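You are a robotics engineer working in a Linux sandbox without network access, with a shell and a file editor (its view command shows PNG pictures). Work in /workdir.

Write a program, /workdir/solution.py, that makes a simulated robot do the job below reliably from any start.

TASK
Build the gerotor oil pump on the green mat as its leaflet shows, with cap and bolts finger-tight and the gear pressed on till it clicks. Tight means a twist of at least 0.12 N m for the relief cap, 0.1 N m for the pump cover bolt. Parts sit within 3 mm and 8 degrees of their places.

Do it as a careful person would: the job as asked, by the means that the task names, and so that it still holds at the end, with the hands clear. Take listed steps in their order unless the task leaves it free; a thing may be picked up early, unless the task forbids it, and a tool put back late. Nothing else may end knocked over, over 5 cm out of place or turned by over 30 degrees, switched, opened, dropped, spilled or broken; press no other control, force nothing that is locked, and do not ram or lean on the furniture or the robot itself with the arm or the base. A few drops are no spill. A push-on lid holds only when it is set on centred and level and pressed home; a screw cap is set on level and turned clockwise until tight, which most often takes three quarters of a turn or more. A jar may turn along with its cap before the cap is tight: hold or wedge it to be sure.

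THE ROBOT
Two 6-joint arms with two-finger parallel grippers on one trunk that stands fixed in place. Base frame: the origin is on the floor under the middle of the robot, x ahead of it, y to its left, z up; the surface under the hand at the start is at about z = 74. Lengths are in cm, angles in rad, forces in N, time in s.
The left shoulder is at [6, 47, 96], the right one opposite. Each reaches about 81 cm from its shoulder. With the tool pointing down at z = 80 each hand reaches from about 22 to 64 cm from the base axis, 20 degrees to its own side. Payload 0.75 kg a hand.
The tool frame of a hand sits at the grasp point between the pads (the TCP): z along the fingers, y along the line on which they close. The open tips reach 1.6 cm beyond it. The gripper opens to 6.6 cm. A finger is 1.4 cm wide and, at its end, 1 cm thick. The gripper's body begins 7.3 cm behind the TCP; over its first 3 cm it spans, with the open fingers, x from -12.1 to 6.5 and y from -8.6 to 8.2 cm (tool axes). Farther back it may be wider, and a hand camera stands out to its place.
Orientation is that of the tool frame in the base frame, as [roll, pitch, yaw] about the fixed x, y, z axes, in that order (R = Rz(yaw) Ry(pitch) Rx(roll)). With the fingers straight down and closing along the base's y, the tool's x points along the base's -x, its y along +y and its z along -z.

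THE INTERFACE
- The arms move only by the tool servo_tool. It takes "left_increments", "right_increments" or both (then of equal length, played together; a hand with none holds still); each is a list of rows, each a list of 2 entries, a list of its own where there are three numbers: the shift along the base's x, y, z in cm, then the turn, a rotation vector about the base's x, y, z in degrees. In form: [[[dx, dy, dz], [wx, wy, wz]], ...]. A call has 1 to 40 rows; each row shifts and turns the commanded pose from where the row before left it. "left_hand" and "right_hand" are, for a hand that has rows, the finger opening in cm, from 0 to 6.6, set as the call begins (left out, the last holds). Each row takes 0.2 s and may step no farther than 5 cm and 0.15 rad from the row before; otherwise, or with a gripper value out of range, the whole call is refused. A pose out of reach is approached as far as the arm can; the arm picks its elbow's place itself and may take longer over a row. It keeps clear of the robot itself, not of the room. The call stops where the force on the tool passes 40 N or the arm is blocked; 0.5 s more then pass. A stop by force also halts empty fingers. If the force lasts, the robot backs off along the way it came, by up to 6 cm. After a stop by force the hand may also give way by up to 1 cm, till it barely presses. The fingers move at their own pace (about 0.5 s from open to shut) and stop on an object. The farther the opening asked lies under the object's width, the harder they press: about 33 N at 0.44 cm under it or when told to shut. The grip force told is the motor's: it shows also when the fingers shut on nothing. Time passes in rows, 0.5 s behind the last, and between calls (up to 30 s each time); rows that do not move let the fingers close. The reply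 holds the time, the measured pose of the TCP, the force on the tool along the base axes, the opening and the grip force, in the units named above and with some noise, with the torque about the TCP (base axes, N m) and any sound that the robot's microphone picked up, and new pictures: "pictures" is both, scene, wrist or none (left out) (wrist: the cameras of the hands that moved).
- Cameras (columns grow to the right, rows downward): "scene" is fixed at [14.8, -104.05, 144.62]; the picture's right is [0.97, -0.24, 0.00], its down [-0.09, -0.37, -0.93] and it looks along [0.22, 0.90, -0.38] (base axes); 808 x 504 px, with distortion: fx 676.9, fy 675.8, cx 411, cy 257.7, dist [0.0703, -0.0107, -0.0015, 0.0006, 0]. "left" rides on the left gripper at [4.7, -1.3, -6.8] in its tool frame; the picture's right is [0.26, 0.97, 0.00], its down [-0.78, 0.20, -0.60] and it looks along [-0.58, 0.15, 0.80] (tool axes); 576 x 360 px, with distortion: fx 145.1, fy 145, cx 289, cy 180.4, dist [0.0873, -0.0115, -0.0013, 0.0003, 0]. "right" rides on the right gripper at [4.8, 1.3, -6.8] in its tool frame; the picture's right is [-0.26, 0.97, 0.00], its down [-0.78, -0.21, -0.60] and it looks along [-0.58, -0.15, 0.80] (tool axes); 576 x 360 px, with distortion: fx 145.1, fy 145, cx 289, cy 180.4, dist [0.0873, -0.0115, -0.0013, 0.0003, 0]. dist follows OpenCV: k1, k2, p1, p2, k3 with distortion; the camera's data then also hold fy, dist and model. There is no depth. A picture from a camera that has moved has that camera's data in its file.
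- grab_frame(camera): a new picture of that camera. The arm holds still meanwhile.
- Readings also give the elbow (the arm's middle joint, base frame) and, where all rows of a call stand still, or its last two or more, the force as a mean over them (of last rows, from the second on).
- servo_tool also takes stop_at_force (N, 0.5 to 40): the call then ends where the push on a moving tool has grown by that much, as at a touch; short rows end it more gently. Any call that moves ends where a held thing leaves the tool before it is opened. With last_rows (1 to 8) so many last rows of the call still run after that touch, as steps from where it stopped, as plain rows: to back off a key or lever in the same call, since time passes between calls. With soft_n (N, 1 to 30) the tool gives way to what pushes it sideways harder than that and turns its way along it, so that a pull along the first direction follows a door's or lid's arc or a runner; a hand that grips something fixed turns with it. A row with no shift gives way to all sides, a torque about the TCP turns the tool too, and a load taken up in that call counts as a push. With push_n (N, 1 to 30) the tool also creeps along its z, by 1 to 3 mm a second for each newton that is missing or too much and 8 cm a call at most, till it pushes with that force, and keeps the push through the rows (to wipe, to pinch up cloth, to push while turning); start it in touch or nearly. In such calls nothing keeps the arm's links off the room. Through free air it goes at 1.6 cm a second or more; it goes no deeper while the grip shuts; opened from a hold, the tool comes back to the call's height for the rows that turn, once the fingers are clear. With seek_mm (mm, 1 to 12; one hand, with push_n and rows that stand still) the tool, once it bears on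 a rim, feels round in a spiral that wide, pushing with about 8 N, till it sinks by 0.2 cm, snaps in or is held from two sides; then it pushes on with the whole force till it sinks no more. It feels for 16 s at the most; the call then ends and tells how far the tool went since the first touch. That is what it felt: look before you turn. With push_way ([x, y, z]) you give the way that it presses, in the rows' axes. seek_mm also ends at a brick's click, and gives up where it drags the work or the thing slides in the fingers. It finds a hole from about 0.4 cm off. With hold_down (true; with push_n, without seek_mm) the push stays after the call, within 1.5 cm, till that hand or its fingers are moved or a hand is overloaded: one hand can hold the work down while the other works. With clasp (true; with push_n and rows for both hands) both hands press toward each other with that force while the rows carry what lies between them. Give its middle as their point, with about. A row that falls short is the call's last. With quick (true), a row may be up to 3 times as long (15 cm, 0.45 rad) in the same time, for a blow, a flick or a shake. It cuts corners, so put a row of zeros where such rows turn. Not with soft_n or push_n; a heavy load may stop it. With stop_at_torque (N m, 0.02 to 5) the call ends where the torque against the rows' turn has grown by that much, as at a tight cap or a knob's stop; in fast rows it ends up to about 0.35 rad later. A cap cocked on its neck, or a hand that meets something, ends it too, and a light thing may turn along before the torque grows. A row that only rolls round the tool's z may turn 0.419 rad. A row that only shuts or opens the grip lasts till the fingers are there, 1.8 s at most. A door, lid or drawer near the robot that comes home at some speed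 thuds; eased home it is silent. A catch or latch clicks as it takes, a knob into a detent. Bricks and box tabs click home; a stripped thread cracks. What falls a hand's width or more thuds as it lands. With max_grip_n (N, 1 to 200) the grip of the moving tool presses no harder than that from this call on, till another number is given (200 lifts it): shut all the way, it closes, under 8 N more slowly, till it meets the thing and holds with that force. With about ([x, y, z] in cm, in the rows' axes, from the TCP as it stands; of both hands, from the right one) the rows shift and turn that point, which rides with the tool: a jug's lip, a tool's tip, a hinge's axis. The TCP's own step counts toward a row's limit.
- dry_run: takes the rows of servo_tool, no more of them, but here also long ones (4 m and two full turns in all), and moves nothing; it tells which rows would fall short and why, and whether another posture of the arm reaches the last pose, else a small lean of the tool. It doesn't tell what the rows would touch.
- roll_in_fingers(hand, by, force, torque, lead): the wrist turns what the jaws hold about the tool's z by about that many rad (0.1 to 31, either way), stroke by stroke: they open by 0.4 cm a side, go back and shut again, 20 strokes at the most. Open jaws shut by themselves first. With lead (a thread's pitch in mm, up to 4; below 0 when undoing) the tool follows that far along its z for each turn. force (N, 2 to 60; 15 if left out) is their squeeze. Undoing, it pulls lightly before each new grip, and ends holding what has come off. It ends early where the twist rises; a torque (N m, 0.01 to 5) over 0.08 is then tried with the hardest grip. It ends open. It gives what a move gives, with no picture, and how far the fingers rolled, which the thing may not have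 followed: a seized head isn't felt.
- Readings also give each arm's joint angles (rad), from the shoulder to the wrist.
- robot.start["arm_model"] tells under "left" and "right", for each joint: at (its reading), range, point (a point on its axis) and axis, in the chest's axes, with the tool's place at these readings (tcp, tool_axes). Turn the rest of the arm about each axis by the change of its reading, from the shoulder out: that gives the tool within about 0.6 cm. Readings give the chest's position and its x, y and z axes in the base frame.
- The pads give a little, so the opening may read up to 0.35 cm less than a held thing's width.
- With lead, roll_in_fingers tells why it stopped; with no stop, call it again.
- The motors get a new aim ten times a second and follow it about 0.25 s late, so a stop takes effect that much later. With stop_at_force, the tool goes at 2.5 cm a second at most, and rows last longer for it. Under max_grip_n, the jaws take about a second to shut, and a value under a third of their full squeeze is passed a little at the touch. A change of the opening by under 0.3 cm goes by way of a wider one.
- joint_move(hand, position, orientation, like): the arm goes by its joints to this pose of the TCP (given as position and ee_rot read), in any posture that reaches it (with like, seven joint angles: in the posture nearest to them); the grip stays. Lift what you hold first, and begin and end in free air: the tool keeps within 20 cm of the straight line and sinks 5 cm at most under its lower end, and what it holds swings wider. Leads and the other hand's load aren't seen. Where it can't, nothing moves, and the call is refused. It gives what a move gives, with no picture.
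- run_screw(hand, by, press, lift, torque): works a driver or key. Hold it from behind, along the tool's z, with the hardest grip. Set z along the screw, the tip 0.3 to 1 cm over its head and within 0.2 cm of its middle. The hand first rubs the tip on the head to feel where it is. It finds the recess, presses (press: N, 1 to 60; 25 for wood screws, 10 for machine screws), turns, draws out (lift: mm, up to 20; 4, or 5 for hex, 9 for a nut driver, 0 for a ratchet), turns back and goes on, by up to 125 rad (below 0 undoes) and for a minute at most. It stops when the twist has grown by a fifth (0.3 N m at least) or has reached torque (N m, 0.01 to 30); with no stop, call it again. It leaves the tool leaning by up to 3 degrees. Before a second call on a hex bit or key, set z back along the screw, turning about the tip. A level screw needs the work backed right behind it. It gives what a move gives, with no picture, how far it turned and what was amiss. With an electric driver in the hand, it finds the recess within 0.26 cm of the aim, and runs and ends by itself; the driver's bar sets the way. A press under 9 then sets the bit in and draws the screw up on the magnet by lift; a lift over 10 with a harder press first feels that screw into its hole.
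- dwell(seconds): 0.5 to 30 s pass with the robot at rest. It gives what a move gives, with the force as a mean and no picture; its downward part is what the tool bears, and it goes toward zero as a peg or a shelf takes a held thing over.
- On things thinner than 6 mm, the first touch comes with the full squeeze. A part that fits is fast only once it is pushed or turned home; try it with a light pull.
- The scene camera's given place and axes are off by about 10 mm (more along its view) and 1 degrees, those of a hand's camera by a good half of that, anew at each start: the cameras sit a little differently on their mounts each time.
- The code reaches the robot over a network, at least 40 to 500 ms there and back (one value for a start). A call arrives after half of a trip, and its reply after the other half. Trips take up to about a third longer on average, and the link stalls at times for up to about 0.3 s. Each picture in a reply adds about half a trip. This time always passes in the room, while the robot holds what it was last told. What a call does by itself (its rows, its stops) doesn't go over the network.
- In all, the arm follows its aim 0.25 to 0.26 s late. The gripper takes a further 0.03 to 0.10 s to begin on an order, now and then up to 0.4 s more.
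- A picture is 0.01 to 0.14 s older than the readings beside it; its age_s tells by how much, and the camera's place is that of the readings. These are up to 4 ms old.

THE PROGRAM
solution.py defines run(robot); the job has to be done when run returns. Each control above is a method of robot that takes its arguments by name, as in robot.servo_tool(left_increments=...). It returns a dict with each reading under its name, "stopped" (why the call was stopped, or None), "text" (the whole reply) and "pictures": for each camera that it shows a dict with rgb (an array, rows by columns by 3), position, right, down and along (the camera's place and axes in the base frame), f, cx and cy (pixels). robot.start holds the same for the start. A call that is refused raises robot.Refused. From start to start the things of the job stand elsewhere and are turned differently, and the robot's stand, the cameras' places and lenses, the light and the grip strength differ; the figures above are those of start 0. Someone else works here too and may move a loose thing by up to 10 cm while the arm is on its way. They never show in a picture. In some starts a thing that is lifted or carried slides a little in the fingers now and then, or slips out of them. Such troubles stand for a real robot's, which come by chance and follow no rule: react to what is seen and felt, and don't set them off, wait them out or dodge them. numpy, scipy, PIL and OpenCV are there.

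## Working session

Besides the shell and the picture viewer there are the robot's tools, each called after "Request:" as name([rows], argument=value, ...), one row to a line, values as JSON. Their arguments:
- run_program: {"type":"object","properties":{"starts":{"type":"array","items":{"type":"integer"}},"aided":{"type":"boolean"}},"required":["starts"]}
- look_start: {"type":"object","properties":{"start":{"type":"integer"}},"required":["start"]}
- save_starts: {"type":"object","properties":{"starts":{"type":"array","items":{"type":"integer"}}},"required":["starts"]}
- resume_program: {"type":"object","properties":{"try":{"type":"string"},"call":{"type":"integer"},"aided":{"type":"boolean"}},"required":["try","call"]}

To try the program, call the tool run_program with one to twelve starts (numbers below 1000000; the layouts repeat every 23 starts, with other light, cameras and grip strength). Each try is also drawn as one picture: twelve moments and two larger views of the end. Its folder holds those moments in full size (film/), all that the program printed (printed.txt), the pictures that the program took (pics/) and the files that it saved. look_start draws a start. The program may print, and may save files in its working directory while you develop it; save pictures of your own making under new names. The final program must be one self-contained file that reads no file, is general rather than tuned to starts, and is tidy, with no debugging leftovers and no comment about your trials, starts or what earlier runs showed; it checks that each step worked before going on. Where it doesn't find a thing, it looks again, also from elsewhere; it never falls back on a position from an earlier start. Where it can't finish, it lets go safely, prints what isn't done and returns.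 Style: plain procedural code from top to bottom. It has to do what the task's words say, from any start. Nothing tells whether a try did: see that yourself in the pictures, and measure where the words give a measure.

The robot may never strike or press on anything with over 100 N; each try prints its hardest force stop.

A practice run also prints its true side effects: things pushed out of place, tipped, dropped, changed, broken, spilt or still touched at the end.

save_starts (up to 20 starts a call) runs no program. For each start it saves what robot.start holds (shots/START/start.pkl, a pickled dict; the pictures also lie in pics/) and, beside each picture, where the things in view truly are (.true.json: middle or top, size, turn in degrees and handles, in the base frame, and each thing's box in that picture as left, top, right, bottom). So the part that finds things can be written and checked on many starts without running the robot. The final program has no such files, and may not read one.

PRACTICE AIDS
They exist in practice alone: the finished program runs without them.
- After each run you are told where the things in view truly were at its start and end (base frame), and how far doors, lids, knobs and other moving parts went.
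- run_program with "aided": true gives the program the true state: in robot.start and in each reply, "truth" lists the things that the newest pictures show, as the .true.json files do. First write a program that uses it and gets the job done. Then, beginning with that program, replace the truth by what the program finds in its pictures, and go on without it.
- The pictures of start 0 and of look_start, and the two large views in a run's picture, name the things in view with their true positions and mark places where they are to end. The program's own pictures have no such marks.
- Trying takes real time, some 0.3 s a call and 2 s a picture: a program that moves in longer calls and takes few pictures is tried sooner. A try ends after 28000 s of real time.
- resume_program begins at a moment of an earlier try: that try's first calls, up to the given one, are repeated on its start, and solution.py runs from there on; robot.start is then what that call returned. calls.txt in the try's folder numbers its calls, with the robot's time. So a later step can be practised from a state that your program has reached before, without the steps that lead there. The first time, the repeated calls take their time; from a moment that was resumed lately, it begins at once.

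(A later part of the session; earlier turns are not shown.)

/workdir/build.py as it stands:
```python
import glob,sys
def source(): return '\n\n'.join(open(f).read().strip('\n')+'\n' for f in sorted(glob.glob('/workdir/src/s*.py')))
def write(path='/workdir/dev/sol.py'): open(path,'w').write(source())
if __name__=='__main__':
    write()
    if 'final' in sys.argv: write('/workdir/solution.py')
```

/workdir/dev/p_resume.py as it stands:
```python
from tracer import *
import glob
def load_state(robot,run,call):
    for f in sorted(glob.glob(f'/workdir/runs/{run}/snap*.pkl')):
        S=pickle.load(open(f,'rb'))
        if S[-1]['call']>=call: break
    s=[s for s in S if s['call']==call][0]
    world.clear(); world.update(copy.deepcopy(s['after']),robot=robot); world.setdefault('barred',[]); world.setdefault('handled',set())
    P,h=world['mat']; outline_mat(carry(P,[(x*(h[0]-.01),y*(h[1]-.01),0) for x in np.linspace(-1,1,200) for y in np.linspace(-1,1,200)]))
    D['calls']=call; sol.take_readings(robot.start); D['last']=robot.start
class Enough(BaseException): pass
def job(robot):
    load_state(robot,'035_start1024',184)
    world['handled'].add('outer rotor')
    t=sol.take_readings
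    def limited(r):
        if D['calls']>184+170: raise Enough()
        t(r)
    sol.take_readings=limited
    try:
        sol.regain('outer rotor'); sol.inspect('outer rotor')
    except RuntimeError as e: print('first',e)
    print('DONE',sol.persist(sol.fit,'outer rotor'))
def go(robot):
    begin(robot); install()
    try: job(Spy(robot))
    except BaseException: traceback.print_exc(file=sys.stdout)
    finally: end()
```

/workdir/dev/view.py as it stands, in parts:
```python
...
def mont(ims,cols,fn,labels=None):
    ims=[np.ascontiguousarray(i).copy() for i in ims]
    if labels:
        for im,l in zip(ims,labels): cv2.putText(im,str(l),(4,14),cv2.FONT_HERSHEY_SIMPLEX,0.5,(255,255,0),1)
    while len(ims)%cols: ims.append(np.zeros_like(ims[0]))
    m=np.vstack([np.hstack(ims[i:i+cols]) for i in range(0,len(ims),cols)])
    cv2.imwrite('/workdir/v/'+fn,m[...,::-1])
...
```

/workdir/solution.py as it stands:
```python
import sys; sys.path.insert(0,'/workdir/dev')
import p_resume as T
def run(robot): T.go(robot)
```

```bash
cd /workdir; python3 build.py final; python3 dev/lint.py | grep -v "in top"; wc -l solution.py; head -22 solution.py; grep -n "open(\|import " solution.py; cp solution.py /tmp/solution_041.py; rm -rf /tmp/src_041; cp -r src /tmp/src_041
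```

```text
unused set()
lines 2339 long []
2339 solution.py
from contextlib import suppress

import cv2
import numpy as np
from scipy.spatial import ConvexHull, cKDTree
from scipy.spatial.transform import Rotation

# ---------------------------------------------------------------- rigid motions (cm, rad)

UP = np.array([0.0, 0.0, 1.0])
LEVEL = np.eye(4)


def turn(vector):
    return Rotation.from_rotvec(np.asarray(vector, float)).as_matrix()


def turn_vector(matrix):
    return Rotation.from_matrix(matrix[:3, :3]).as_rotvec()


def frame(place=(0, 0, 0), axes=None):
1:from contextlib import suppress
3:import cv2
4:import numpy as np
5:from scipy.spatial import ConvexHull, cKDTree
6:from scipy.spatial.transform import Rotation
```

Request:
run_program(starts=[1046,1047,1048,1049,1050,1051,1052,1053,1054,1055,1057,1058])

```text
start 1046: the program ran to its end; ended at 1722 s after 1081 calls; force stops 0; side effects: none; picture: runs/041_start1046/film.png
truly, at the start (base frame, cm): pump body middle [59.9, -9.9, 76.0], turned 95.0 degrees; outer rotor middle [46.8, -3.9, 74.7], turned 20.0 degrees; inner rotor with shaft middle [37.5, 5.1, 78.2], turned -65.0 degrees; pump cover middle [62.6, 5.6, 75.0], turned -72.0 degrees; brass relief plunger middle [34.8, -25.7, 74.8], turned -115.0 degrees; red relief spring middle [37.5, -14.5, 76.1], turned -90.0 degrees; pump cover bolt middle [37.5, -3.0, 75.8], turned -90.0 degrees; pump cover bolt middle [37.5, -8.5, 75.8], turned -90.0 degrees; relief cap middle [45.4, -18.4, 74.9], turned 153.0 degrees; drive gear middle [50.3, -24.7, 74.9], turned -101.0 degrees; fuel injector middle [42.8, -37.2, 78.3], turned -90.0 degrees; fuel injector middle [42.8, -42.2, 78.3], turned -90.0 degrees; fuel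 injector middle [42.8, -47.2, 78.3], turned -90.0 degrees; fuel injector middle [42.8, -52.2, 78.3], turned -90.0 degrees; injector grommet middle [36.0, -36.8, 74.7], turned -90.0 degrees; injector grommet middle [36.0, -41.8, 74.7], turned -90.0 degrees
truly, at the end (base frame, cm): pump body middle [47.2, -20.4, 76.0], turned 107.0 degrees; outer rotor middle [48.2, -19.8, 76.1], turned -10.0 degrees; inner rotor with shaft middle [48.2, -20.1, 77.6], turned -129.0 degrees; pump cover middle [48.2, -20.1, 77.8], turned -73.0 degrees; pump cover bolt middle [49.6, -24.8, 77.3], turned 153.0 degrees; pump cover bolt middle [46.8, -15.4, 77.3], turned -82.0 degrees; relief cap middle [42.7, -21.7, 78.2], turned -123.0 degrees; drive gear middle [48.2, -20.1, 79.8], turned -78.0 degrees; fuel injector middle [42.8, -37.2, 78.3], turned -90.0 degrees; injector grommet middle [36.0, -36.8, 74.7], turned -90.0 degrees; injector grommet middle [36.0, -41.8, 74.7], turned -90.0 degrees; fuel injector middle [42.8, -42.2, 78.3], turned -90.0 degrees; injector grommet middle [36.0, -46.8, 74.7], turned -90.0 degrees; fuel injector middle [42.8, -47.2, 78.3], turned -90.0 degrees; injector grommet middle [36.0, -51.8, 74.7], turned -90.0 degrees; fuel injector middle [42.8, -52.2, 78.3], turned -90.0 degrees
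Trouble: the body is not where it was
The pump is built.

start 1047: the program ran to its end; ended at 1728 s after 1008 calls; force stops 0; side effects: none; picture: runs/041_start1047/film.png
truly, at the start (base frame, cm): pump body middle [46.5, -16.1, 76.0], turned -79.0 degrees; outer rotor middle [41.7, -1.8, 74.7], turned -163.0 degrees; inner rotor with shaft middle [32.5, 0.1, 78.2], turned -65.0 degrees; pump cover middle [55.4, -0.1, 75.0], turned -22.0 degrees; brass relief plunger middle [63.7, -11.7, 74.8], turned -17.0 degrees; red relief spring middle [32.5, -19.5, 76.1], turned -90.0 degrees; pump cover bolt middle [32.5, -8.0, 75.8], turned -90.0 degrees; pump cover bolt middle [32.5, -13.5, 75.8], turned -90.0 degrees; relief cap middle [47.2, -26.4, 74.9], turned 2.0 degrees; drive gear middle [61.9, -20.1, 74.9], turned -52.0 degrees; fuel injector middle [37.8, -42.2, 78.3], turned -90.0 degrees; fuel injector middle [37.8, -47.2, 78.3], turned -90.0 degrees; injector grommet middle [31.0, -41.8, 74.7], turned -90.0 degrees; fuel injector middle [37.8, -52.2, 78.3], turned -90.0 degrees; injector grommet middle [31.0, -46.8, 74.7], turned -90.0 degrees; fuel injector middle [37.8, -57.2, 78.3], turned -90.0 degrees
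truly, at the end (base frame, cm): pump body middle [46.6, -17.0, 76.0], turned -98.0 degrees; outer rotor middle [45.6, -17.2, 76.1], turned 168.0 degrees; pump cover middle [45.7, -16.9, 77.8], turned -98.0 degrees; brass relief plunger middle [51.3, -17.7, 75.4], turned 15.0 degrees; red relief spring middle [51.3, -17.7, 77.4], turned -134.0 degrees; pump cover bolt middle [46.3, -12.0, 77.3], turned -124.0 degrees; pump cover bolt middle [44.9, -21.7, 77.3], turned 119.0 degrees; relief cap middle [51.4, -17.7, 78.2], turned -101.0 degrees; drive gear middle [45.6, -16.9, 79.8], turned -29.0 degrees; fuel injector middle [37.8, -42.2, 78.3], turned -90.0 degrees; injector grommet middle [31.0, -41.8, 74.7], turned -90.0 degrees; fuel injector middle [37.8, -47.2, 78.3], turned -90.0 degrees; injector grommet middle [31.0, -46.8, 74.7], turned -90.0 degrees; fuel injector middle [37.8, -52.2, 78.3], turned -90.0 degrees; injector grommet middle [31.0, -51.8, 74.7], turned -90.0 degrees; fuel injector middle [37.8, -57.2, 78.3], turned -90.0 degrees
The pump is built.

start 1048: the program ran to its end; ended at 1622 s after 977 calls; force stops 0; side effects: none; picture: runs/041_start1048/film.png
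truly, at the start (base frame, cm): pump body middle [49.1, -16.5, 76.0], turned -86.0 degrees; outer rotor middle [60.7, -14.5, 74.7], turned -162.0 degrees; inner rotor with shaft middle [32.5, 5.1, 78.2], turned -65.0 degrees; pump cover middle [50.8, 1.2, 75.0], turned 117.0 degrees; brass relief plunger middle [39.9, -20.6, 74.8], turned -105.0 degrees; red relief spring middle [32.5, -14.4, 76.1], turned -90.0 degrees; pump cover bolt middle [32.5, -2.9, 75.8], turned -90.0 degrees; pump cover bolt middle [32.5, -8.4, 75.8], turned -90.0 degrees; relief cap middle [41.1, -5.3, 74.9], turned -83.0 degrees; drive gear middle [38.8, -29.1, 74.9], turned -169.0 degrees; fuel injector middle [37.8, -37.2, 78.3], turned -90.0 degrees; fuel injector middle [37.8, -42.2, 78.3], turned -90.0 degrees; injector grommet middle [31.0, -36.7, 74.7], turned -90.0 degrees; fuel injector middle [37.8, -47.2, 78.3], turned -90.0 degrees; injector grommet middle [31.0, -41.7, 74.7], turned -90.0 degrees; injector grommet middle [31.0, -46.7, 74.7], turned -90.0 degrees
truly, at the end (base frame, cm): pump body middle [48.8, -24.9, 76.0], turned -132.0 degrees; outer rotor middle [47.8, -24.4, 76.1], turned 154.0 degrees; inner rotor with shaft middle [48.0, -24.2, 77.6], turned -135.0 degrees; pump cover middle [48.0, -24.2, 77.8], turned 48.0 degrees; pump cover bolt middle [51.3, -20.5, 77.3], turned -146.0 degrees; pump cover bolt middle [44.7, -27.8, 77.3], turned 101.0 degrees; relief cap middle [52.3, -28.1, 78.2], turned -161.0 degrees; drive gear middle [48.0, -24.2, 79.8], turned -158.0 degrees; fuel injector middle [37.8, -37.2, 78.3], turned -90.0 degrees; fuel injector middle [37.8, -42.2, 78.3], turned -90.0 degrees; injector grommet middle [31.0, -36.7, 74.7], turned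 -90.0 degrees; injector grommet middle [31.0, -41.7, 74.7], turned -90.0 degrees; fuel injector middle [37.8, -47.2, 78.3], turned -90.0 degrees; injector grommet middle [31.0, -46.7, 74.7], turned -90.0 degrees; fuel injector middle [37.8, -52.2, 78.3], turned -90.0 degrees; injector grommet middle [31.0, -51.7, 74.7], turned -90.0 degrees
The pump is built.

start 1049: the program ran to its end; ended at 1539 s after 920 calls; force stops 0; side effects: none; picture: runs/041_start1049/film.png
truly, at the start (base frame, cm): pump body middle [51.2, 8.3, 76.0], turned -63.0 degrees; outer rotor middle [36.7, 17.4, 74.7], turned 114.0 degrees; inner rotor with shaft middle [30.0, 8.9, 78.2], turned -20.0 degrees; pump cover middle [45.0, 24.0, 75.0], turned -40.0 degrees; brass relief plunger middle [61.4, 15.4, 74.8], turned 137.0 degrees; red relief spring middle [43.8, -4.9, 76.1], turned -45.0 degrees; pump cover bolt middle [35.7, 3.2, 75.8], turned -45.0 degrees; pump cover bolt middle [39.6, -0.7, 75.8], turned -45.0 degrees; relief cap middle [58.9, -8.1, 74.9], turned 150.0 degrees; drive gear middle [59.6, 24.0, 74.9], turned 178.0 degrees; oil pump leaflet middle [73.0, 30.2, 95.3], turned -44.0 degrees; injector grommet middle [58.5, -21.7, 74.7], turned -45.0 degrees; fuel injector middle [63.6, -17.3, 78.3], turned -45.0 degrees; injector grommet middle [62.0, -25.3, 74.7], turned -45.0 degrees; fuel injector middle [67.2, -20.9, 78.3], turned -45.0 degrees; injector grommet middle [65.6, -28.8, 74.7], turned -45.0 degrees
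truly, at the end (base frame, cm): pump body middle [47.5, 12.4, 76.0], turned 31.0 degrees; inner rotor with shaft middle [48.1, 11.4, 77.6], turned -50.0 degrees; pump cover middle [48.0, 11.5, 77.8], turned -149.0 degrees; pump cover bolt middle [43.9, 8.9, 77.3], turned -99.0 degrees; pump cover bolt middle [52.2, 14.0, 77.3], turned 11.0 degrees; relief cap middle [45.0, 16.4, 78.2], turned -78.0 degrees; drive gear middle [48.1, 11.4, 79.8], turned 94.0 degrees
The pump is built.

start 1050: the program ran to its end; ended at 1605 s after 1073 calls; force stops 0; side effects: none; picture: runs/041_start1050/film.png
truly, at the start (base frame, cm): pump body middle [57.2, 7.9, 76.0], turned -38.0 degrees; outer rotor middle [42.1, 11.8, 74.7], turned 27.0 degrees; inner rotor with shaft middle [30.0, 8.9, 78.2], turned -20.0 degrees; pump cover middle [45.9, 25.3, 75.0], turned -154.0 degrees; brass relief plunger middle [54.6, -2.4, 74.8], turned 103.0 degrees; red relief spring middle [43.8, -4.9, 76.1], turned -45.0 degrees; pump cover bolt middle [35.7, 3.2, 75.8], turned -45.0 degrees; pump cover bolt middle [39.6, -0.7, 75.8], turned -45.0 degrees; relief cap middle [59.6, 22.0, 74.9], turned 2.0 degrees; drive gear middle [48.6, 0.5, 74.9], turned -53.0 degrees; oil pump leaflet middle [72.4, 30.2, 95.3], turned -46.0 degrees
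truly, at the end (base frame, cm): pump body middle [43.1, 19.6, 76.0], turned -147.0 degrees; inner rotor with shaft middle [42.5, 20.4, 77.6], turned -49.0 degrees; pump cover middle [42.5, 20.4, 77.8], turned -147.0 degrees; pump cover bolt middle [46.6, 23.1, 77.3], turned 25.0 degrees; pump cover bolt middle [38.4, 17.7, 77.3], turned -136.0 degrees; relief cap middle [45.7, 15.6, 78.2], turned -139.0 degrees; drive gear middle [42.5, 20.4, 79.8], turned -28.0 degrees
The pump is built.

start 1051: the program ran to its end; ended at 1641 s after 1065 calls; force stops 0; side effects: none; picture: runs/041_start1051/film.png
truly, at the start (base frame, cm): pump body middle [46.2, -5.4, 76.0], turned -174.0 degrees; outer rotor middle [43.5, 9.7, 74.7], turned -19.0 degrees; inner rotor with shaft middle [32.5, 15.1, 78.2], turned -65.0 degrees; pump cover middle [62.2, 3.5, 75.0], turned -94.0 degrees; brass relief plunger middle [27.2, -21.5, 74.8], turned 50.0 degrees; red relief spring middle [32.5, -4.5, 76.1], turned -90.0 degrees; pump cover bolt middle [32.5, 7.0, 75.8], turned -90.0 degrees; pump cover bolt middle [32.5, 1.5, 75.8], turned -90.0 degrees; relief cap middle [37.3, -17.7, 74.9], turned 59.0 degrees; drive gear middle [55.3, -18.4, 74.9], turned -149.0 degrees; fuel injector middle [37.8, -27.2, 78.3], turned -90.0 degrees; fuel injector middle [37.8, -32.2, 78.3], turned -90.0 degrees; injector grommet middle [31.0, -26.8, 74.7], turned -90.0 degrees; fuel injector middle [37.8, -37.2, 78.3], turned -90.0 degrees; injector grommet middle [31.0, -31.8, 74.7], turned -90.0 degrees; fuel injector middle [37.8, -42.2, 78.3], turned -90.0 degrees
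truly, at the end (base frame, cm): pump body middle [43.5, -12.0, 76.0], turned 88.0 degrees; outer rotor middle [44.6, -11.7, 76.1], turned -60.0 degrees; inner rotor with shaft middle [44.5, -12.0, 77.6], turned 177.0 degrees; pump cover middle [44.5, -12.0, 77.8], turned -92.0 degrees; pump cover bolt middle [44.3, -16.9, 77.3], turned 100.0 degrees; pump cover bolt middle [44.7, -7.1, 77.3], turned -101.0 degrees; relief cap middle [38.7, -11.8, 78.2], turned -180.0 degrees; drive gear middle [44.5, -12.0, 79.8], turned -136.0 degrees; fuel injector middle [37.8, -32.2, 78.3], turned -90.0 degrees; fuel injector middle [37.8, -37.2, 78.3], turned -90.0 degrees; fuel injector middle [37.8, -27.2, 78.3], turned -90.0 degrees; fuel injector middle [37.8, -42.2, 78.3], turned -90.0 degrees; injector grommet middle [31.0, -31.8, 74.7], turned -90.0 degrees; injector grommet middle [31.0, -36.8, 74.7], turned -90.0 degrees; injector grommet middle [31.0, -26.8, 74.7], turned -90.0 degrees; injector grommet middle [31.0, -41.8, 74.7], turned -90.0 degrees
Trouble: the cover slipped out of the fingers
The pump is built.

start 1052: the program ran to its end; ended at 1169 s after 797 calls; force stops 0; side effects: none; picture: runs/041_start1052/film.png
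truly, at the start (base frame, cm): pump body middle [65.6, -15.5, 76.0], turned 127.0 degrees; outer rotor middle [45.4, 7.6, 74.7], turned -49.0 degrees; inner rotor with shaft middle [37.5, 5.1, 78.2], turned -65.0 degrees; pump cover middle [58.3, -1.0, 75.0], turned -1.0 degrees; brass relief plunger middle [53.0, -8.9, 74.8], turned 136.0 degrees; red relief spring middle [37.5, -14.5, 76.1], turned -90.0 degrees; pump cover bolt middle [37.5, -3.0, 75.8], turned -90.0 degrees; pump cover bolt middle [37.5, -8.5, 75.8], turned -90.0 degrees; relief cap middle [42.6, -19.4, 74.9], turned -27.0 degrees; drive gear middle [47.7, -4.6, 74.9], turned -8.0 degrees; fuel injector middle [42.8, -37.2, 78.3], turned -90.0 degrees; injector grommet middle [36.0, -36.8, 74.7], turned -90.0 degrees; fuel injector middle [42.8, -42.2, 78.3], turned -90.0 degrees; injector grommet middle [36.0, -41.8, 74.7], turned -90.0 degrees; fuel injector middle [42.8, -47.2, 78.3], turned -90.0 degrees; injector grommet middle [36.0, -46.8, 74.7], turned -90.0 degrees
truly, at the end (base frame, cm): pump body middle [52.2, -24.2, 76.0], turned 120.0 degrees; outer rotor middle [53.0, -23.5, 76.1], turned -19.0 degrees; inner rotor with shaft middle [53.1, -23.7, 77.6], turned -54.0 degrees; pump cover middle [58.3, -1.0, 75.0], turned -1.0 degrees; brass relief plunger middle [33.0, -28.4, 74.6], turned 30.0 degrees; red relief spring middle [37.5, -14.5, 76.1], turned -90.0 degrees; pump cover bolt middle [37.5, -3.0, 75.8], turned -90.0 degrees; pump cover bolt middle [37.5, -8.5, 75.8], turned -90.0 degrees; relief cap middle [42.6, -19.4, 74.9], turned -27.0 degrees; drive gear middle [47.7, -4.6, 74.9], turned -8.0 degrees; fuel injector middle [42.8, -37.2, 78.3], turned -90.0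 degrees; injector grommet middle [36.0, -36.8, 74.7], turned -90.0 degrees; fuel injector middle [42.8, -42.2, 78.3], turned -90.0 degrees; injector grommet middle [36.0, -41.8, 74.7], turned -90.0 degrees; injector grommet middle [36.0, -46.8, 74.7], turned -90.0 degrees; fuel injector middle [42.8, -47.2, 78.3], turned -90.0 degrees
Trouble: the fingers met something on their way to the outer rotor
Trouble: the fingers met something on their way to the plunger
Trouble: the fingers met something on their way to the plunger
Trouble: the fingers met something on their way to the plunger
Trouble: the fingers met something on their way to the plunger
Trouble: the fingers met something on their way to the plunger
Trouble: the fingers met something on their way to the plunger
Trouble: the fingers met something on their way to the plunger
Trouble: the fingers met something on their way to the plunger
Trouble: the fingers met something on their way to the plunger
Trouble: the fingers met something on their way to the plunger
Trouble: the fingers met something on their way to the plunger
Trouble: the fingers met something on their way to the plunger
Not done: fitting the plunger, fitting the spring, fitting the cap, fitting the cover, fitting the bolt 1, fitting the bolt 2, fitting the gear.

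start 1053: the program ran to its end; ended at 1378 s after 931 calls; force stops 0; side effects: none; picture: runs/041_start1053/film.png
truly, at the start (base frame, cm): pump body middle [43.8, -1.2, 76.0], turned 174.0 degrees; outer rotor middle [43.2, 26.4, 74.7], turned -128.0 degrees; inner rotor with shaft middle [32.5, 20.1, 78.2], turned -65.0 degrees; pump cover middle [63.2, 13.5, 75.0], turned -100.0 degrees; brass relief plunger middle [39.2, 8.9, 74.8], turned 71.0 degrees; red relief spring middle [32.5, 0.5, 76.1], turned -90.0 degrees; pump cover bolt middle [32.5, 12.0, 75.8], turned -90.0 degrees; pump cover bolt middle [32.5, 6.5, 75.8], turned -90.0 degrees; relief cap middle [35.3, -14.5, 74.9], turned -122.0 degrees; drive gear middle [51.7, 18.1, 74.9], turned -92.0 degrees; fuel injector middle [37.8, -22.2, 78.3], turned -90.0 degrees; fuel injector middle [37.8, -27.2, 78.3], turned -90.0 degrees; injector grommet middle [31.0, -21.8, 74.7], turned -90.0 degrees; fuel injector middle [37.8, -32.2, 78.3], turned -90.0 degrees; injector grommet middle [31.0, -26.8, 74.7], turned -90.0 degrees; injector grommet middle [31.0, -31.8, 74.7], turned -90.0 degrees
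truly, at the end (base frame, cm): pump body middle [42.8, 21.9, 76.0], turned -47.0 degrees; inner rotor with shaft middle [42.1, 21.2, 77.6], turned -10.0 degrees; pump cover middle [42.1, 21.2, 77.8], turned -47.0 degrees; pump cover bolt middle [38.8, 24.8, 77.3], turned 26.0 degrees; pump cover bolt middle [45.4, 17.6, 77.3], turned -87.0 degrees; relief cap middle [46.3, 25.1, 78.2], turned -28.0 degrees; drive gear middle [42.1, 21.2, 79.8], turned -105.0 degrees; fuel injector middle [37.8, -32.2, 78.3], turned -90.0 degrees; fuel injector middle [37.8, -37.2, 78.3], turned -90.0 degrees; fuel injector middle [37.8, -27.2, 78.3], turned -90.0 degrees; rail spacer middle [31.0, -42.3, 76.0], turned -90.0 degrees; injector grommet middle [31.0, -31.8, 74.7], turned -90.0 degrees; injector grommet middle [31.0, -36.8, 74.7], turned -90.0 degrees; injector grommet middle [31.0, -26.8, 74.7], turned -90.0 degrees; brass pressure sensor middle [38.5, -42.6, 77.8], turned -90.0 degrees; fuel injector middle [37.8, -22.2, 78.3], turned -90.0 degrees
The pump is built.

start 1054: the program ran to its end; ended at 1851 s after 1180 calls; force stops 0; side effects: none; picture: runs/041_start1054/film.png
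truly, at the start (base frame, cm): pump body middle [47.1, -8.4, 76.0], turned 122.0 degrees; outer rotor middle [42.0, 15.1, 74.7], turned -110.0 degrees; inner rotor with shaft middle [32.5, 15.1, 78.2], turned -65.0 degrees; pump cover middle [62.7, 11.1, 75.0], turned -70.0 degrees; brass relief plunger middle [34.7, -12.1, 74.8], turned -12.0 degrees; red relief spring middle [32.5, -4.5, 76.1], turned -90.0 degrees; pump cover bolt middle [32.5, 7.0, 75.8], turned -90.0 degrees; pump cover bolt middle [32.5, 1.5, 75.8], turned -90.0 degrees; relief cap middle [38.1, 4.4, 74.9], turned 82.0 degrees; drive gear middle [59.8, -2.0, 74.9], turned -176.0 degrees; fuel injector middle [37.8, -27.2, 78.3], turned -90.0 degrees; injector grommet middle [31.0, -26.8, 74.7], turned -90.0 degrees; fuel injector middle [37.8, -32.2, 78.3], turned -90.0 degrees; injector grommet middle [31.0, -31.8, 74.7], turned -90.0 degrees; fuel injector middle [37.8, -37.2, 78.3], turned -90.0 degrees; injector grommet middle [31.0, -36.8, 74.7], turned -90.0 degrees
truly, at the end (base frame, cm): pump body middle [41.6, 12.7, 76.0], turned -152.0 degrees; inner rotor with shaft middle [41.1, 13.6, 77.6], turned -18.0 degrees; pump cover middle [41.1, 13.6, 77.8], turned -153.0 degrees; pump cover bolt middle [45.5, 15.9, 77.3], turned -69.0 degrees; pump cover bolt middle [36.8, 11.3, 77.3], turned 167.0 degrees; relief cap middle [43.8, 8.4, 78.2], turned 45.0 degrees; drive gear middle [41.1, 13.6, 79.8], turned -68.0 degrees; fuel injector middle [37.8, -32.2, 78.3], turned -90.0 degrees; fuel injector middle [37.8, -37.2, 78.3], turned -90.0 degrees; fuel injector middle [37.8, -27.2, 78.3], turned -90.0 degrees; fuel injector middle [37.8, -42.2, 78.3], turned -90.0 degrees;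 injector grommet middle [31.0, -31.8, 74.7], turned -90.0 degrees; injector grommet middle [31.0, -36.8, 74.7], turned -90.0 degrees; injector grommet middle [31.0, -26.8, 74.7], turned -90.0 degrees; injector grommet middle [31.0, -41.8, 74.7], turned -90.0 degrees; rail spacer middle [31.0, -47.3, 76.0], turned -90.0 degrees
The pump is built.

start 1055: the program ran to its end; ended at 1751 s after 876 calls; force stops 0; side effects: none; picture: runs/041_start1055/film.png
truly, at the start (base frame, cm): pump body middle [54.3, -13.9, 76.0], turned 102.0 degrees; outer rotor middle [41.8, 10.9, 74.7], turned 22.0 degrees; inner rotor with shaft middle [32.5, 15.1, 78.2], turned -65.0 degrees; pump cover middle [63.2, 12.7, 75.0], turned 91.0 degrees; brass relief plunger middle [51.5, 5.3, 74.8], turned -56.0 degrees; red relief spring middle [32.5, -4.5, 76.1], turned -90.0 degrees; pump cover bolt middle [32.5, 7.0, 75.8], turned -90.0 degrees; pump cover bolt middle [32.5, 1.5, 75.8], turned -90.0 degrees; relief cap middle [51.1, 11.8, 74.9], turned 122.0 degrees; drive gear middle [26.8, 4.2, 74.9], turned -109.0 degrees; fuel injector middle [37.8, -27.2, 78.3], turned -90.0 degrees; injector grommet middle [31.0, -26.8, 74.7], turned -90.0 degrees; fuel injector middle [37.8, -32.2, 78.3], turned -90.0 degrees; injector grommet middle [31.0, -31.8, 74.7], turned -90.0 degrees; fuel injector middle [37.8, -37.2, 78.3], turned -90.0 degrees; injector grommet middle [31.0, -36.8, 74.7], turned -90.0 degrees
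truly, at the end (base frame, cm): pump body middle [41.7, 8.1, 76.0], turned 30.0 degrees; outer rotor middle [42.6, 7.4, 76.1], turned 9.0 degrees; inner rotor with shaft middle [42.9, 7.9, 78.4], turned -86.0 degrees; pump cover middle [63.2, 12.7, 75.0], turned 91.0 degrees; brass relief plunger middle [51.5, 5.3, 74.8], turned -56.0 degrees; red relief spring middle [32.5, -4.5, 76.1], turned -90.0 degrees; pump cover bolt middle [32.5, 7.0, 75.8], turned -90.0 degrees; pump cover bolt middle [32.5, 1.5, 75.8], turned -90.0 degrees; relief cap middle [51.1, 11.8, 74.9], turned 122.0 degrees; drive gear middle [26.8, 4.2, 74.9], turned -109.0 degrees; fuel injector middle [37.8, -32.2, 78.3], turned -90.0 degrees; fuel injector middle [37.8, -37.2, 78.3], turned -90.0 degrees; fuel injector middle [37.8, -27.2, 78.3], turned -90.0 degrees; fuel injector middle [37.8, -42.2, 78.3], turned -90.0 degrees; injector grommet middle [31.0, -31.8, 74.7], turned -90.0 degrees; injector grommet middle [31.0, -36.8, 74.7], turned -90.0 degrees
Trouble: the inner rotor slipped out of the fingers
Trouble: the inner rotor was not found
Trouble: the inner rotor was not found
Trouble: the inner rotor was not found
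Trouble: the inner rotor was not found
Trouble: the inner rotor was not found
Trouble: the inner rotor was not found
Trouble: the inner rotor was not found
Trouble: the inner rotor was not found
Trouble: the inner rotor was not found
Trouble: the inner rotor was not found
Trouble: the inner rotor was not found
Not done: fitting the inner rotor, fitting the plunger, fitting the spring, fitting the cap, fitting the cover, fitting the bolt 1, fitting the bolt 2, fitting the gear.

start 1057: the program ran to its end; ended at 1429 s after 650 calls; force stops 0; side effects: none; picture: runs/041_start1057/film.png
truly, at the start (base frame, cm): pump body middle [50.8, 2.2, 76.0], turned -96.0 degrees; outer rotor middle [46.1, 13.8, 74.7], turned 83.0 degrees; inner rotor with shaft middle [37.5, 15.1, 78.2], turned -65.0 degrees; pump cover middle [67.7, 12.4, 75.0], turned 48.0 degrees; brass relief plunger middle [46.8, -7.2, 74.8], turned 19.0 degrees; red relief spring middle [37.5, -4.4, 76.1], turned -90.0 degrees; pump cover bolt middle [37.5, 7.1, 75.8], turned -90.0 degrees; pump cover bolt middle [37.5, 1.6, 75.8], turned -90.0 degrees; relief cap middle [51.2, -13.6, 74.9], turned 34.0 degrees; drive gear middle [44.6, -15.5, 74.9], turned 63.0 degrees; fuel injector middle [42.8, -27.2, 78.3], turned -90.0 degrees; injector grommet middle [36.0, -26.7, 74.7], turned -90.0 degrees; fuel injector middle [42.8, -32.2, 78.3], turned -90.0 degrees; injector grommet middle [36.0, -31.7, 74.7], turned -90.0 degrees; fuel injector middle [42.8, -37.2, 78.3], turned -90.0 degrees; injector grommet middle [36.0, -36.7, 74.7], turned -90.0 degrees
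truly, at the end (base frame, cm): pump body middle [30.4, -12.6, 76.0], turned 0.0 degrees; outer rotor middle [46.1, 13.8, 74.7], turned 83.0 degrees; inner rotor with shaft middle [37.5, 15.1, 78.2], turned -65.0 degrees; pump cover middle [67.7, 12.4, 75.0], turned 48.0 degrees; brass relief plunger middle [46.8, -7.2, 74.8], turned 19.0 degrees; red relief spring middle [37.5, -4.4, 76.1], turned -90.0 degrees; pump cover bolt middle [37.5, 7.1, 75.8], turned -90.0 degrees; pump cover bolt middle [37.5, 1.6, 75.8], turned -90.0 degrees; relief cap middle [51.2, -13.6, 74.9], turned 34.0 degrees; drive gear middle [44.6, -15.5, 74.9], turned 63.0 degrees; injector grommet middle [36.0, -31.7, 74.7], turned -90.0 degrees; injector grommet middle [36.0, -36.7, 74.7], turned -90.0 degrees; fuel injector middle [42.8, -32.2, 78.3], turned -90.0 degrees; injector grommet middle [36.0, -26.7, 74.7], turned -90.0 degrees; fuel injector middle [42.8, -37.2, 78.3], turned -90.0 degrees; fuel injector middle [42.8, -27.2, 78.3], turned -90.0 degrees
Trouble: the body was not found
Trouble: the body was not found
Trouble: the body was not found
Trouble: the body was not found
Trouble: the body was not found
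Trouble: the body was not found
Trouble: the body was not found
Trouble: the body was not found
Trouble: the body was not found
Trouble: the body was not found
Trouble: the body was not found
Trouble: the body was not found
Not done: placing the body, fitting the outer rotor, fitting the inner rotor, fitting the plunger, fitting the spring, fitting the cap, fitting the cover, fitting the bolt 1, fitting the bolt 2, fitting the gear.

start 1058: the program ran to its end; ended at 1164 s after 609 calls; force stops 0; side effects: none; picture: runs/041_start1058/film.png
truly, at the start (base frame, cm): pump body middle [50.9, -5.9, 76.0], turned 86.0 degrees; outer rotor middle [65.4, -5.3, 74.7], turned 160.0 degrees; inner rotor with shaft middle [37.5, 15.1, 78.2], turned -65.0 degrees; pump cover middle [62.2, 15.4, 75.0], turned -110.0 degrees; brass relief plunger middle [58.8, -18.2, 74.8], turned 1.0 degrees; red relief spring middle [37.5, -4.4, 76.1], turned -90.0 degrees; pump cover bolt middle [37.5, 7.1, 75.8], turned -90.0 degrees; pump cover bolt middle [37.5, 1.6, 75.8], turned -90.0 degrees; relief cap middle [44.1, -16.2, 74.9], turned 18.0 degrees; drive gear middle [46.4, 9.9, 74.9], turned -49.0 degrees; fuel injector middle [42.8, -27.2, 78.3], turned -90.0 degrees; injector grommet middle [36.0, -26.7, 74.7], turned -90.0 degrees; fuel injector middle [42.8, -32.2, 78.3], turned -90.0 degrees; injector grommet middle [36.0, -31.7, 74.7], turned -90.0 degrees; fuel injector middle [42.8, -37.2, 78.3], turned -90.0 degrees; injector grommet middle [36.0, -36.7, 74.7], turned -90.0 degrees
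truly, at the end (base frame, cm): pump body middle [51.4, 5.9, 77.1], turned 58.0 degrees; outer rotor middle [65.4, -5.3, 74.7], turned 160.0 degrees; inner rotor with shaft middle [37.5, 15.1, 78.2], turned -65.0 degrees; pump cover middle [62.2, 15.4, 75.0], turned -110.0 degrees; brass relief plunger middle [58.8, -18.2, 74.8], turned 1.0 degrees; red relief spring middle [37.5, -4.4, 76.1], turned -90.0 degrees; pump cover bolt middle [37.5, 7.1, 75.8], turned -90.0 degrees; pump cover bolt middle [37.5, 1.6, 75.8], turned -90.0 degrees; relief cap middle [44.1, -16.2, 74.9], turned 18.0 degrees; drive gear middle [55.9, 4.9, 74.9], turned 44.0 degrees; fuel injector middle [42.8, -32.2, 78.3], turned -90.0 degrees; fuel injector middle [42.8, -37.2, 78.3], turned -90.0 degrees; injector grommet middle [36.0, -31.7, 74.7], turned -90.0 degrees; injector grommet middle [36.0, -36.7, 74.7], turned -90.0 degrees; fuel injector middle [42.8, -27.2, 78.3], turned -90.0 degrees; injector grommet middle [36.0, -26.7, 74.7], turned -90.0 degrees
Trouble: the body slipped out of the fingers
Trouble: the body was not found
Trouble: the body was not found
Trouble: the body was not found
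Trouble: the body was not found
Trouble: the body was not found
Trouble: the body was not found
Trouble: the body was not found
Trouble: the body was not found
Trouble: the body was not found
Trouble: the body was not found
Trouble: the body was not found
Not done: placing the body, fitting the outer rotor, fitting the inner rotor, fitting the plunger, fitting the spring, fitting the cap, fitting the cover, fitting the bolt 1, fitting the bolt 2, fitting the gear.
```

```bash
cd /workdir; cmp solution.py /tmp/solution_041.py && echo same; for s in 1052 1055 1057 1058; do ls runs/041_start$s/pics/*.png | wc -l; done; ls runs/041_start1057/pics | head -8; cat runs/041_start1057/pics/$(ls runs/041_start1057/pics | grep json | sed -n 12p); python3 - <<'EOF'
import glob,cv2,numpy as np,re
rows=[]
for run,idx in (('1052',[40,46,50,54,58,62,-8,-3]),('1055',[30,34,36,38,40,42,44,46]),('1057',[14,15,16,17,18,19,20,21]),('1058',[20,24,28,30,32,34,36,38])):
    fs=sorted(glob.glob(f'/workdir/runs/041_start{run}/pics/*.png'),key=lambda f:int(re.findall(r'pics/(\d+)',f)[0]))
    out=[]
    for i in idx:
        f=fs[i]; im=cv2.resize(cv2.imread(f)[0:280,110:470],None,fx=.66,fy=.66,interpolation=cv2.INTER_AREA)
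        cv2.putText(im,'%s %d:%s'%(run,i,f.split('/')[-1][:-4]),(2,11),0,.4,(0,255,255)); out.append(im)
    rows.append(np.hstack(out))
cv2.imwrite('/workdir/v/mont.png',np.vstack(rows))
EOF
```

```text
same
162
207
139
130
000_left.json
000_left.png
000_right.json
000_right.png
000_scene.json
000_scene.png
008_right.json
008_right.png
{"position": [31.38, 14.49, 102.71], "right": [-0.1113, 0.9937, 0.0016], "down": [0.7924, 0.0879, 0.6036], "along": [0.5997, 0.0684, -0.7973], "f": 145.1, "cx": 289.0, "cy": 180.4, "fy": 145.0, "dist": [0.0873, -0.0115, -0.0013, 0.0003, 0], "model": "radial", "age_s": 0.085}
```

View /workdir/v/mont.png

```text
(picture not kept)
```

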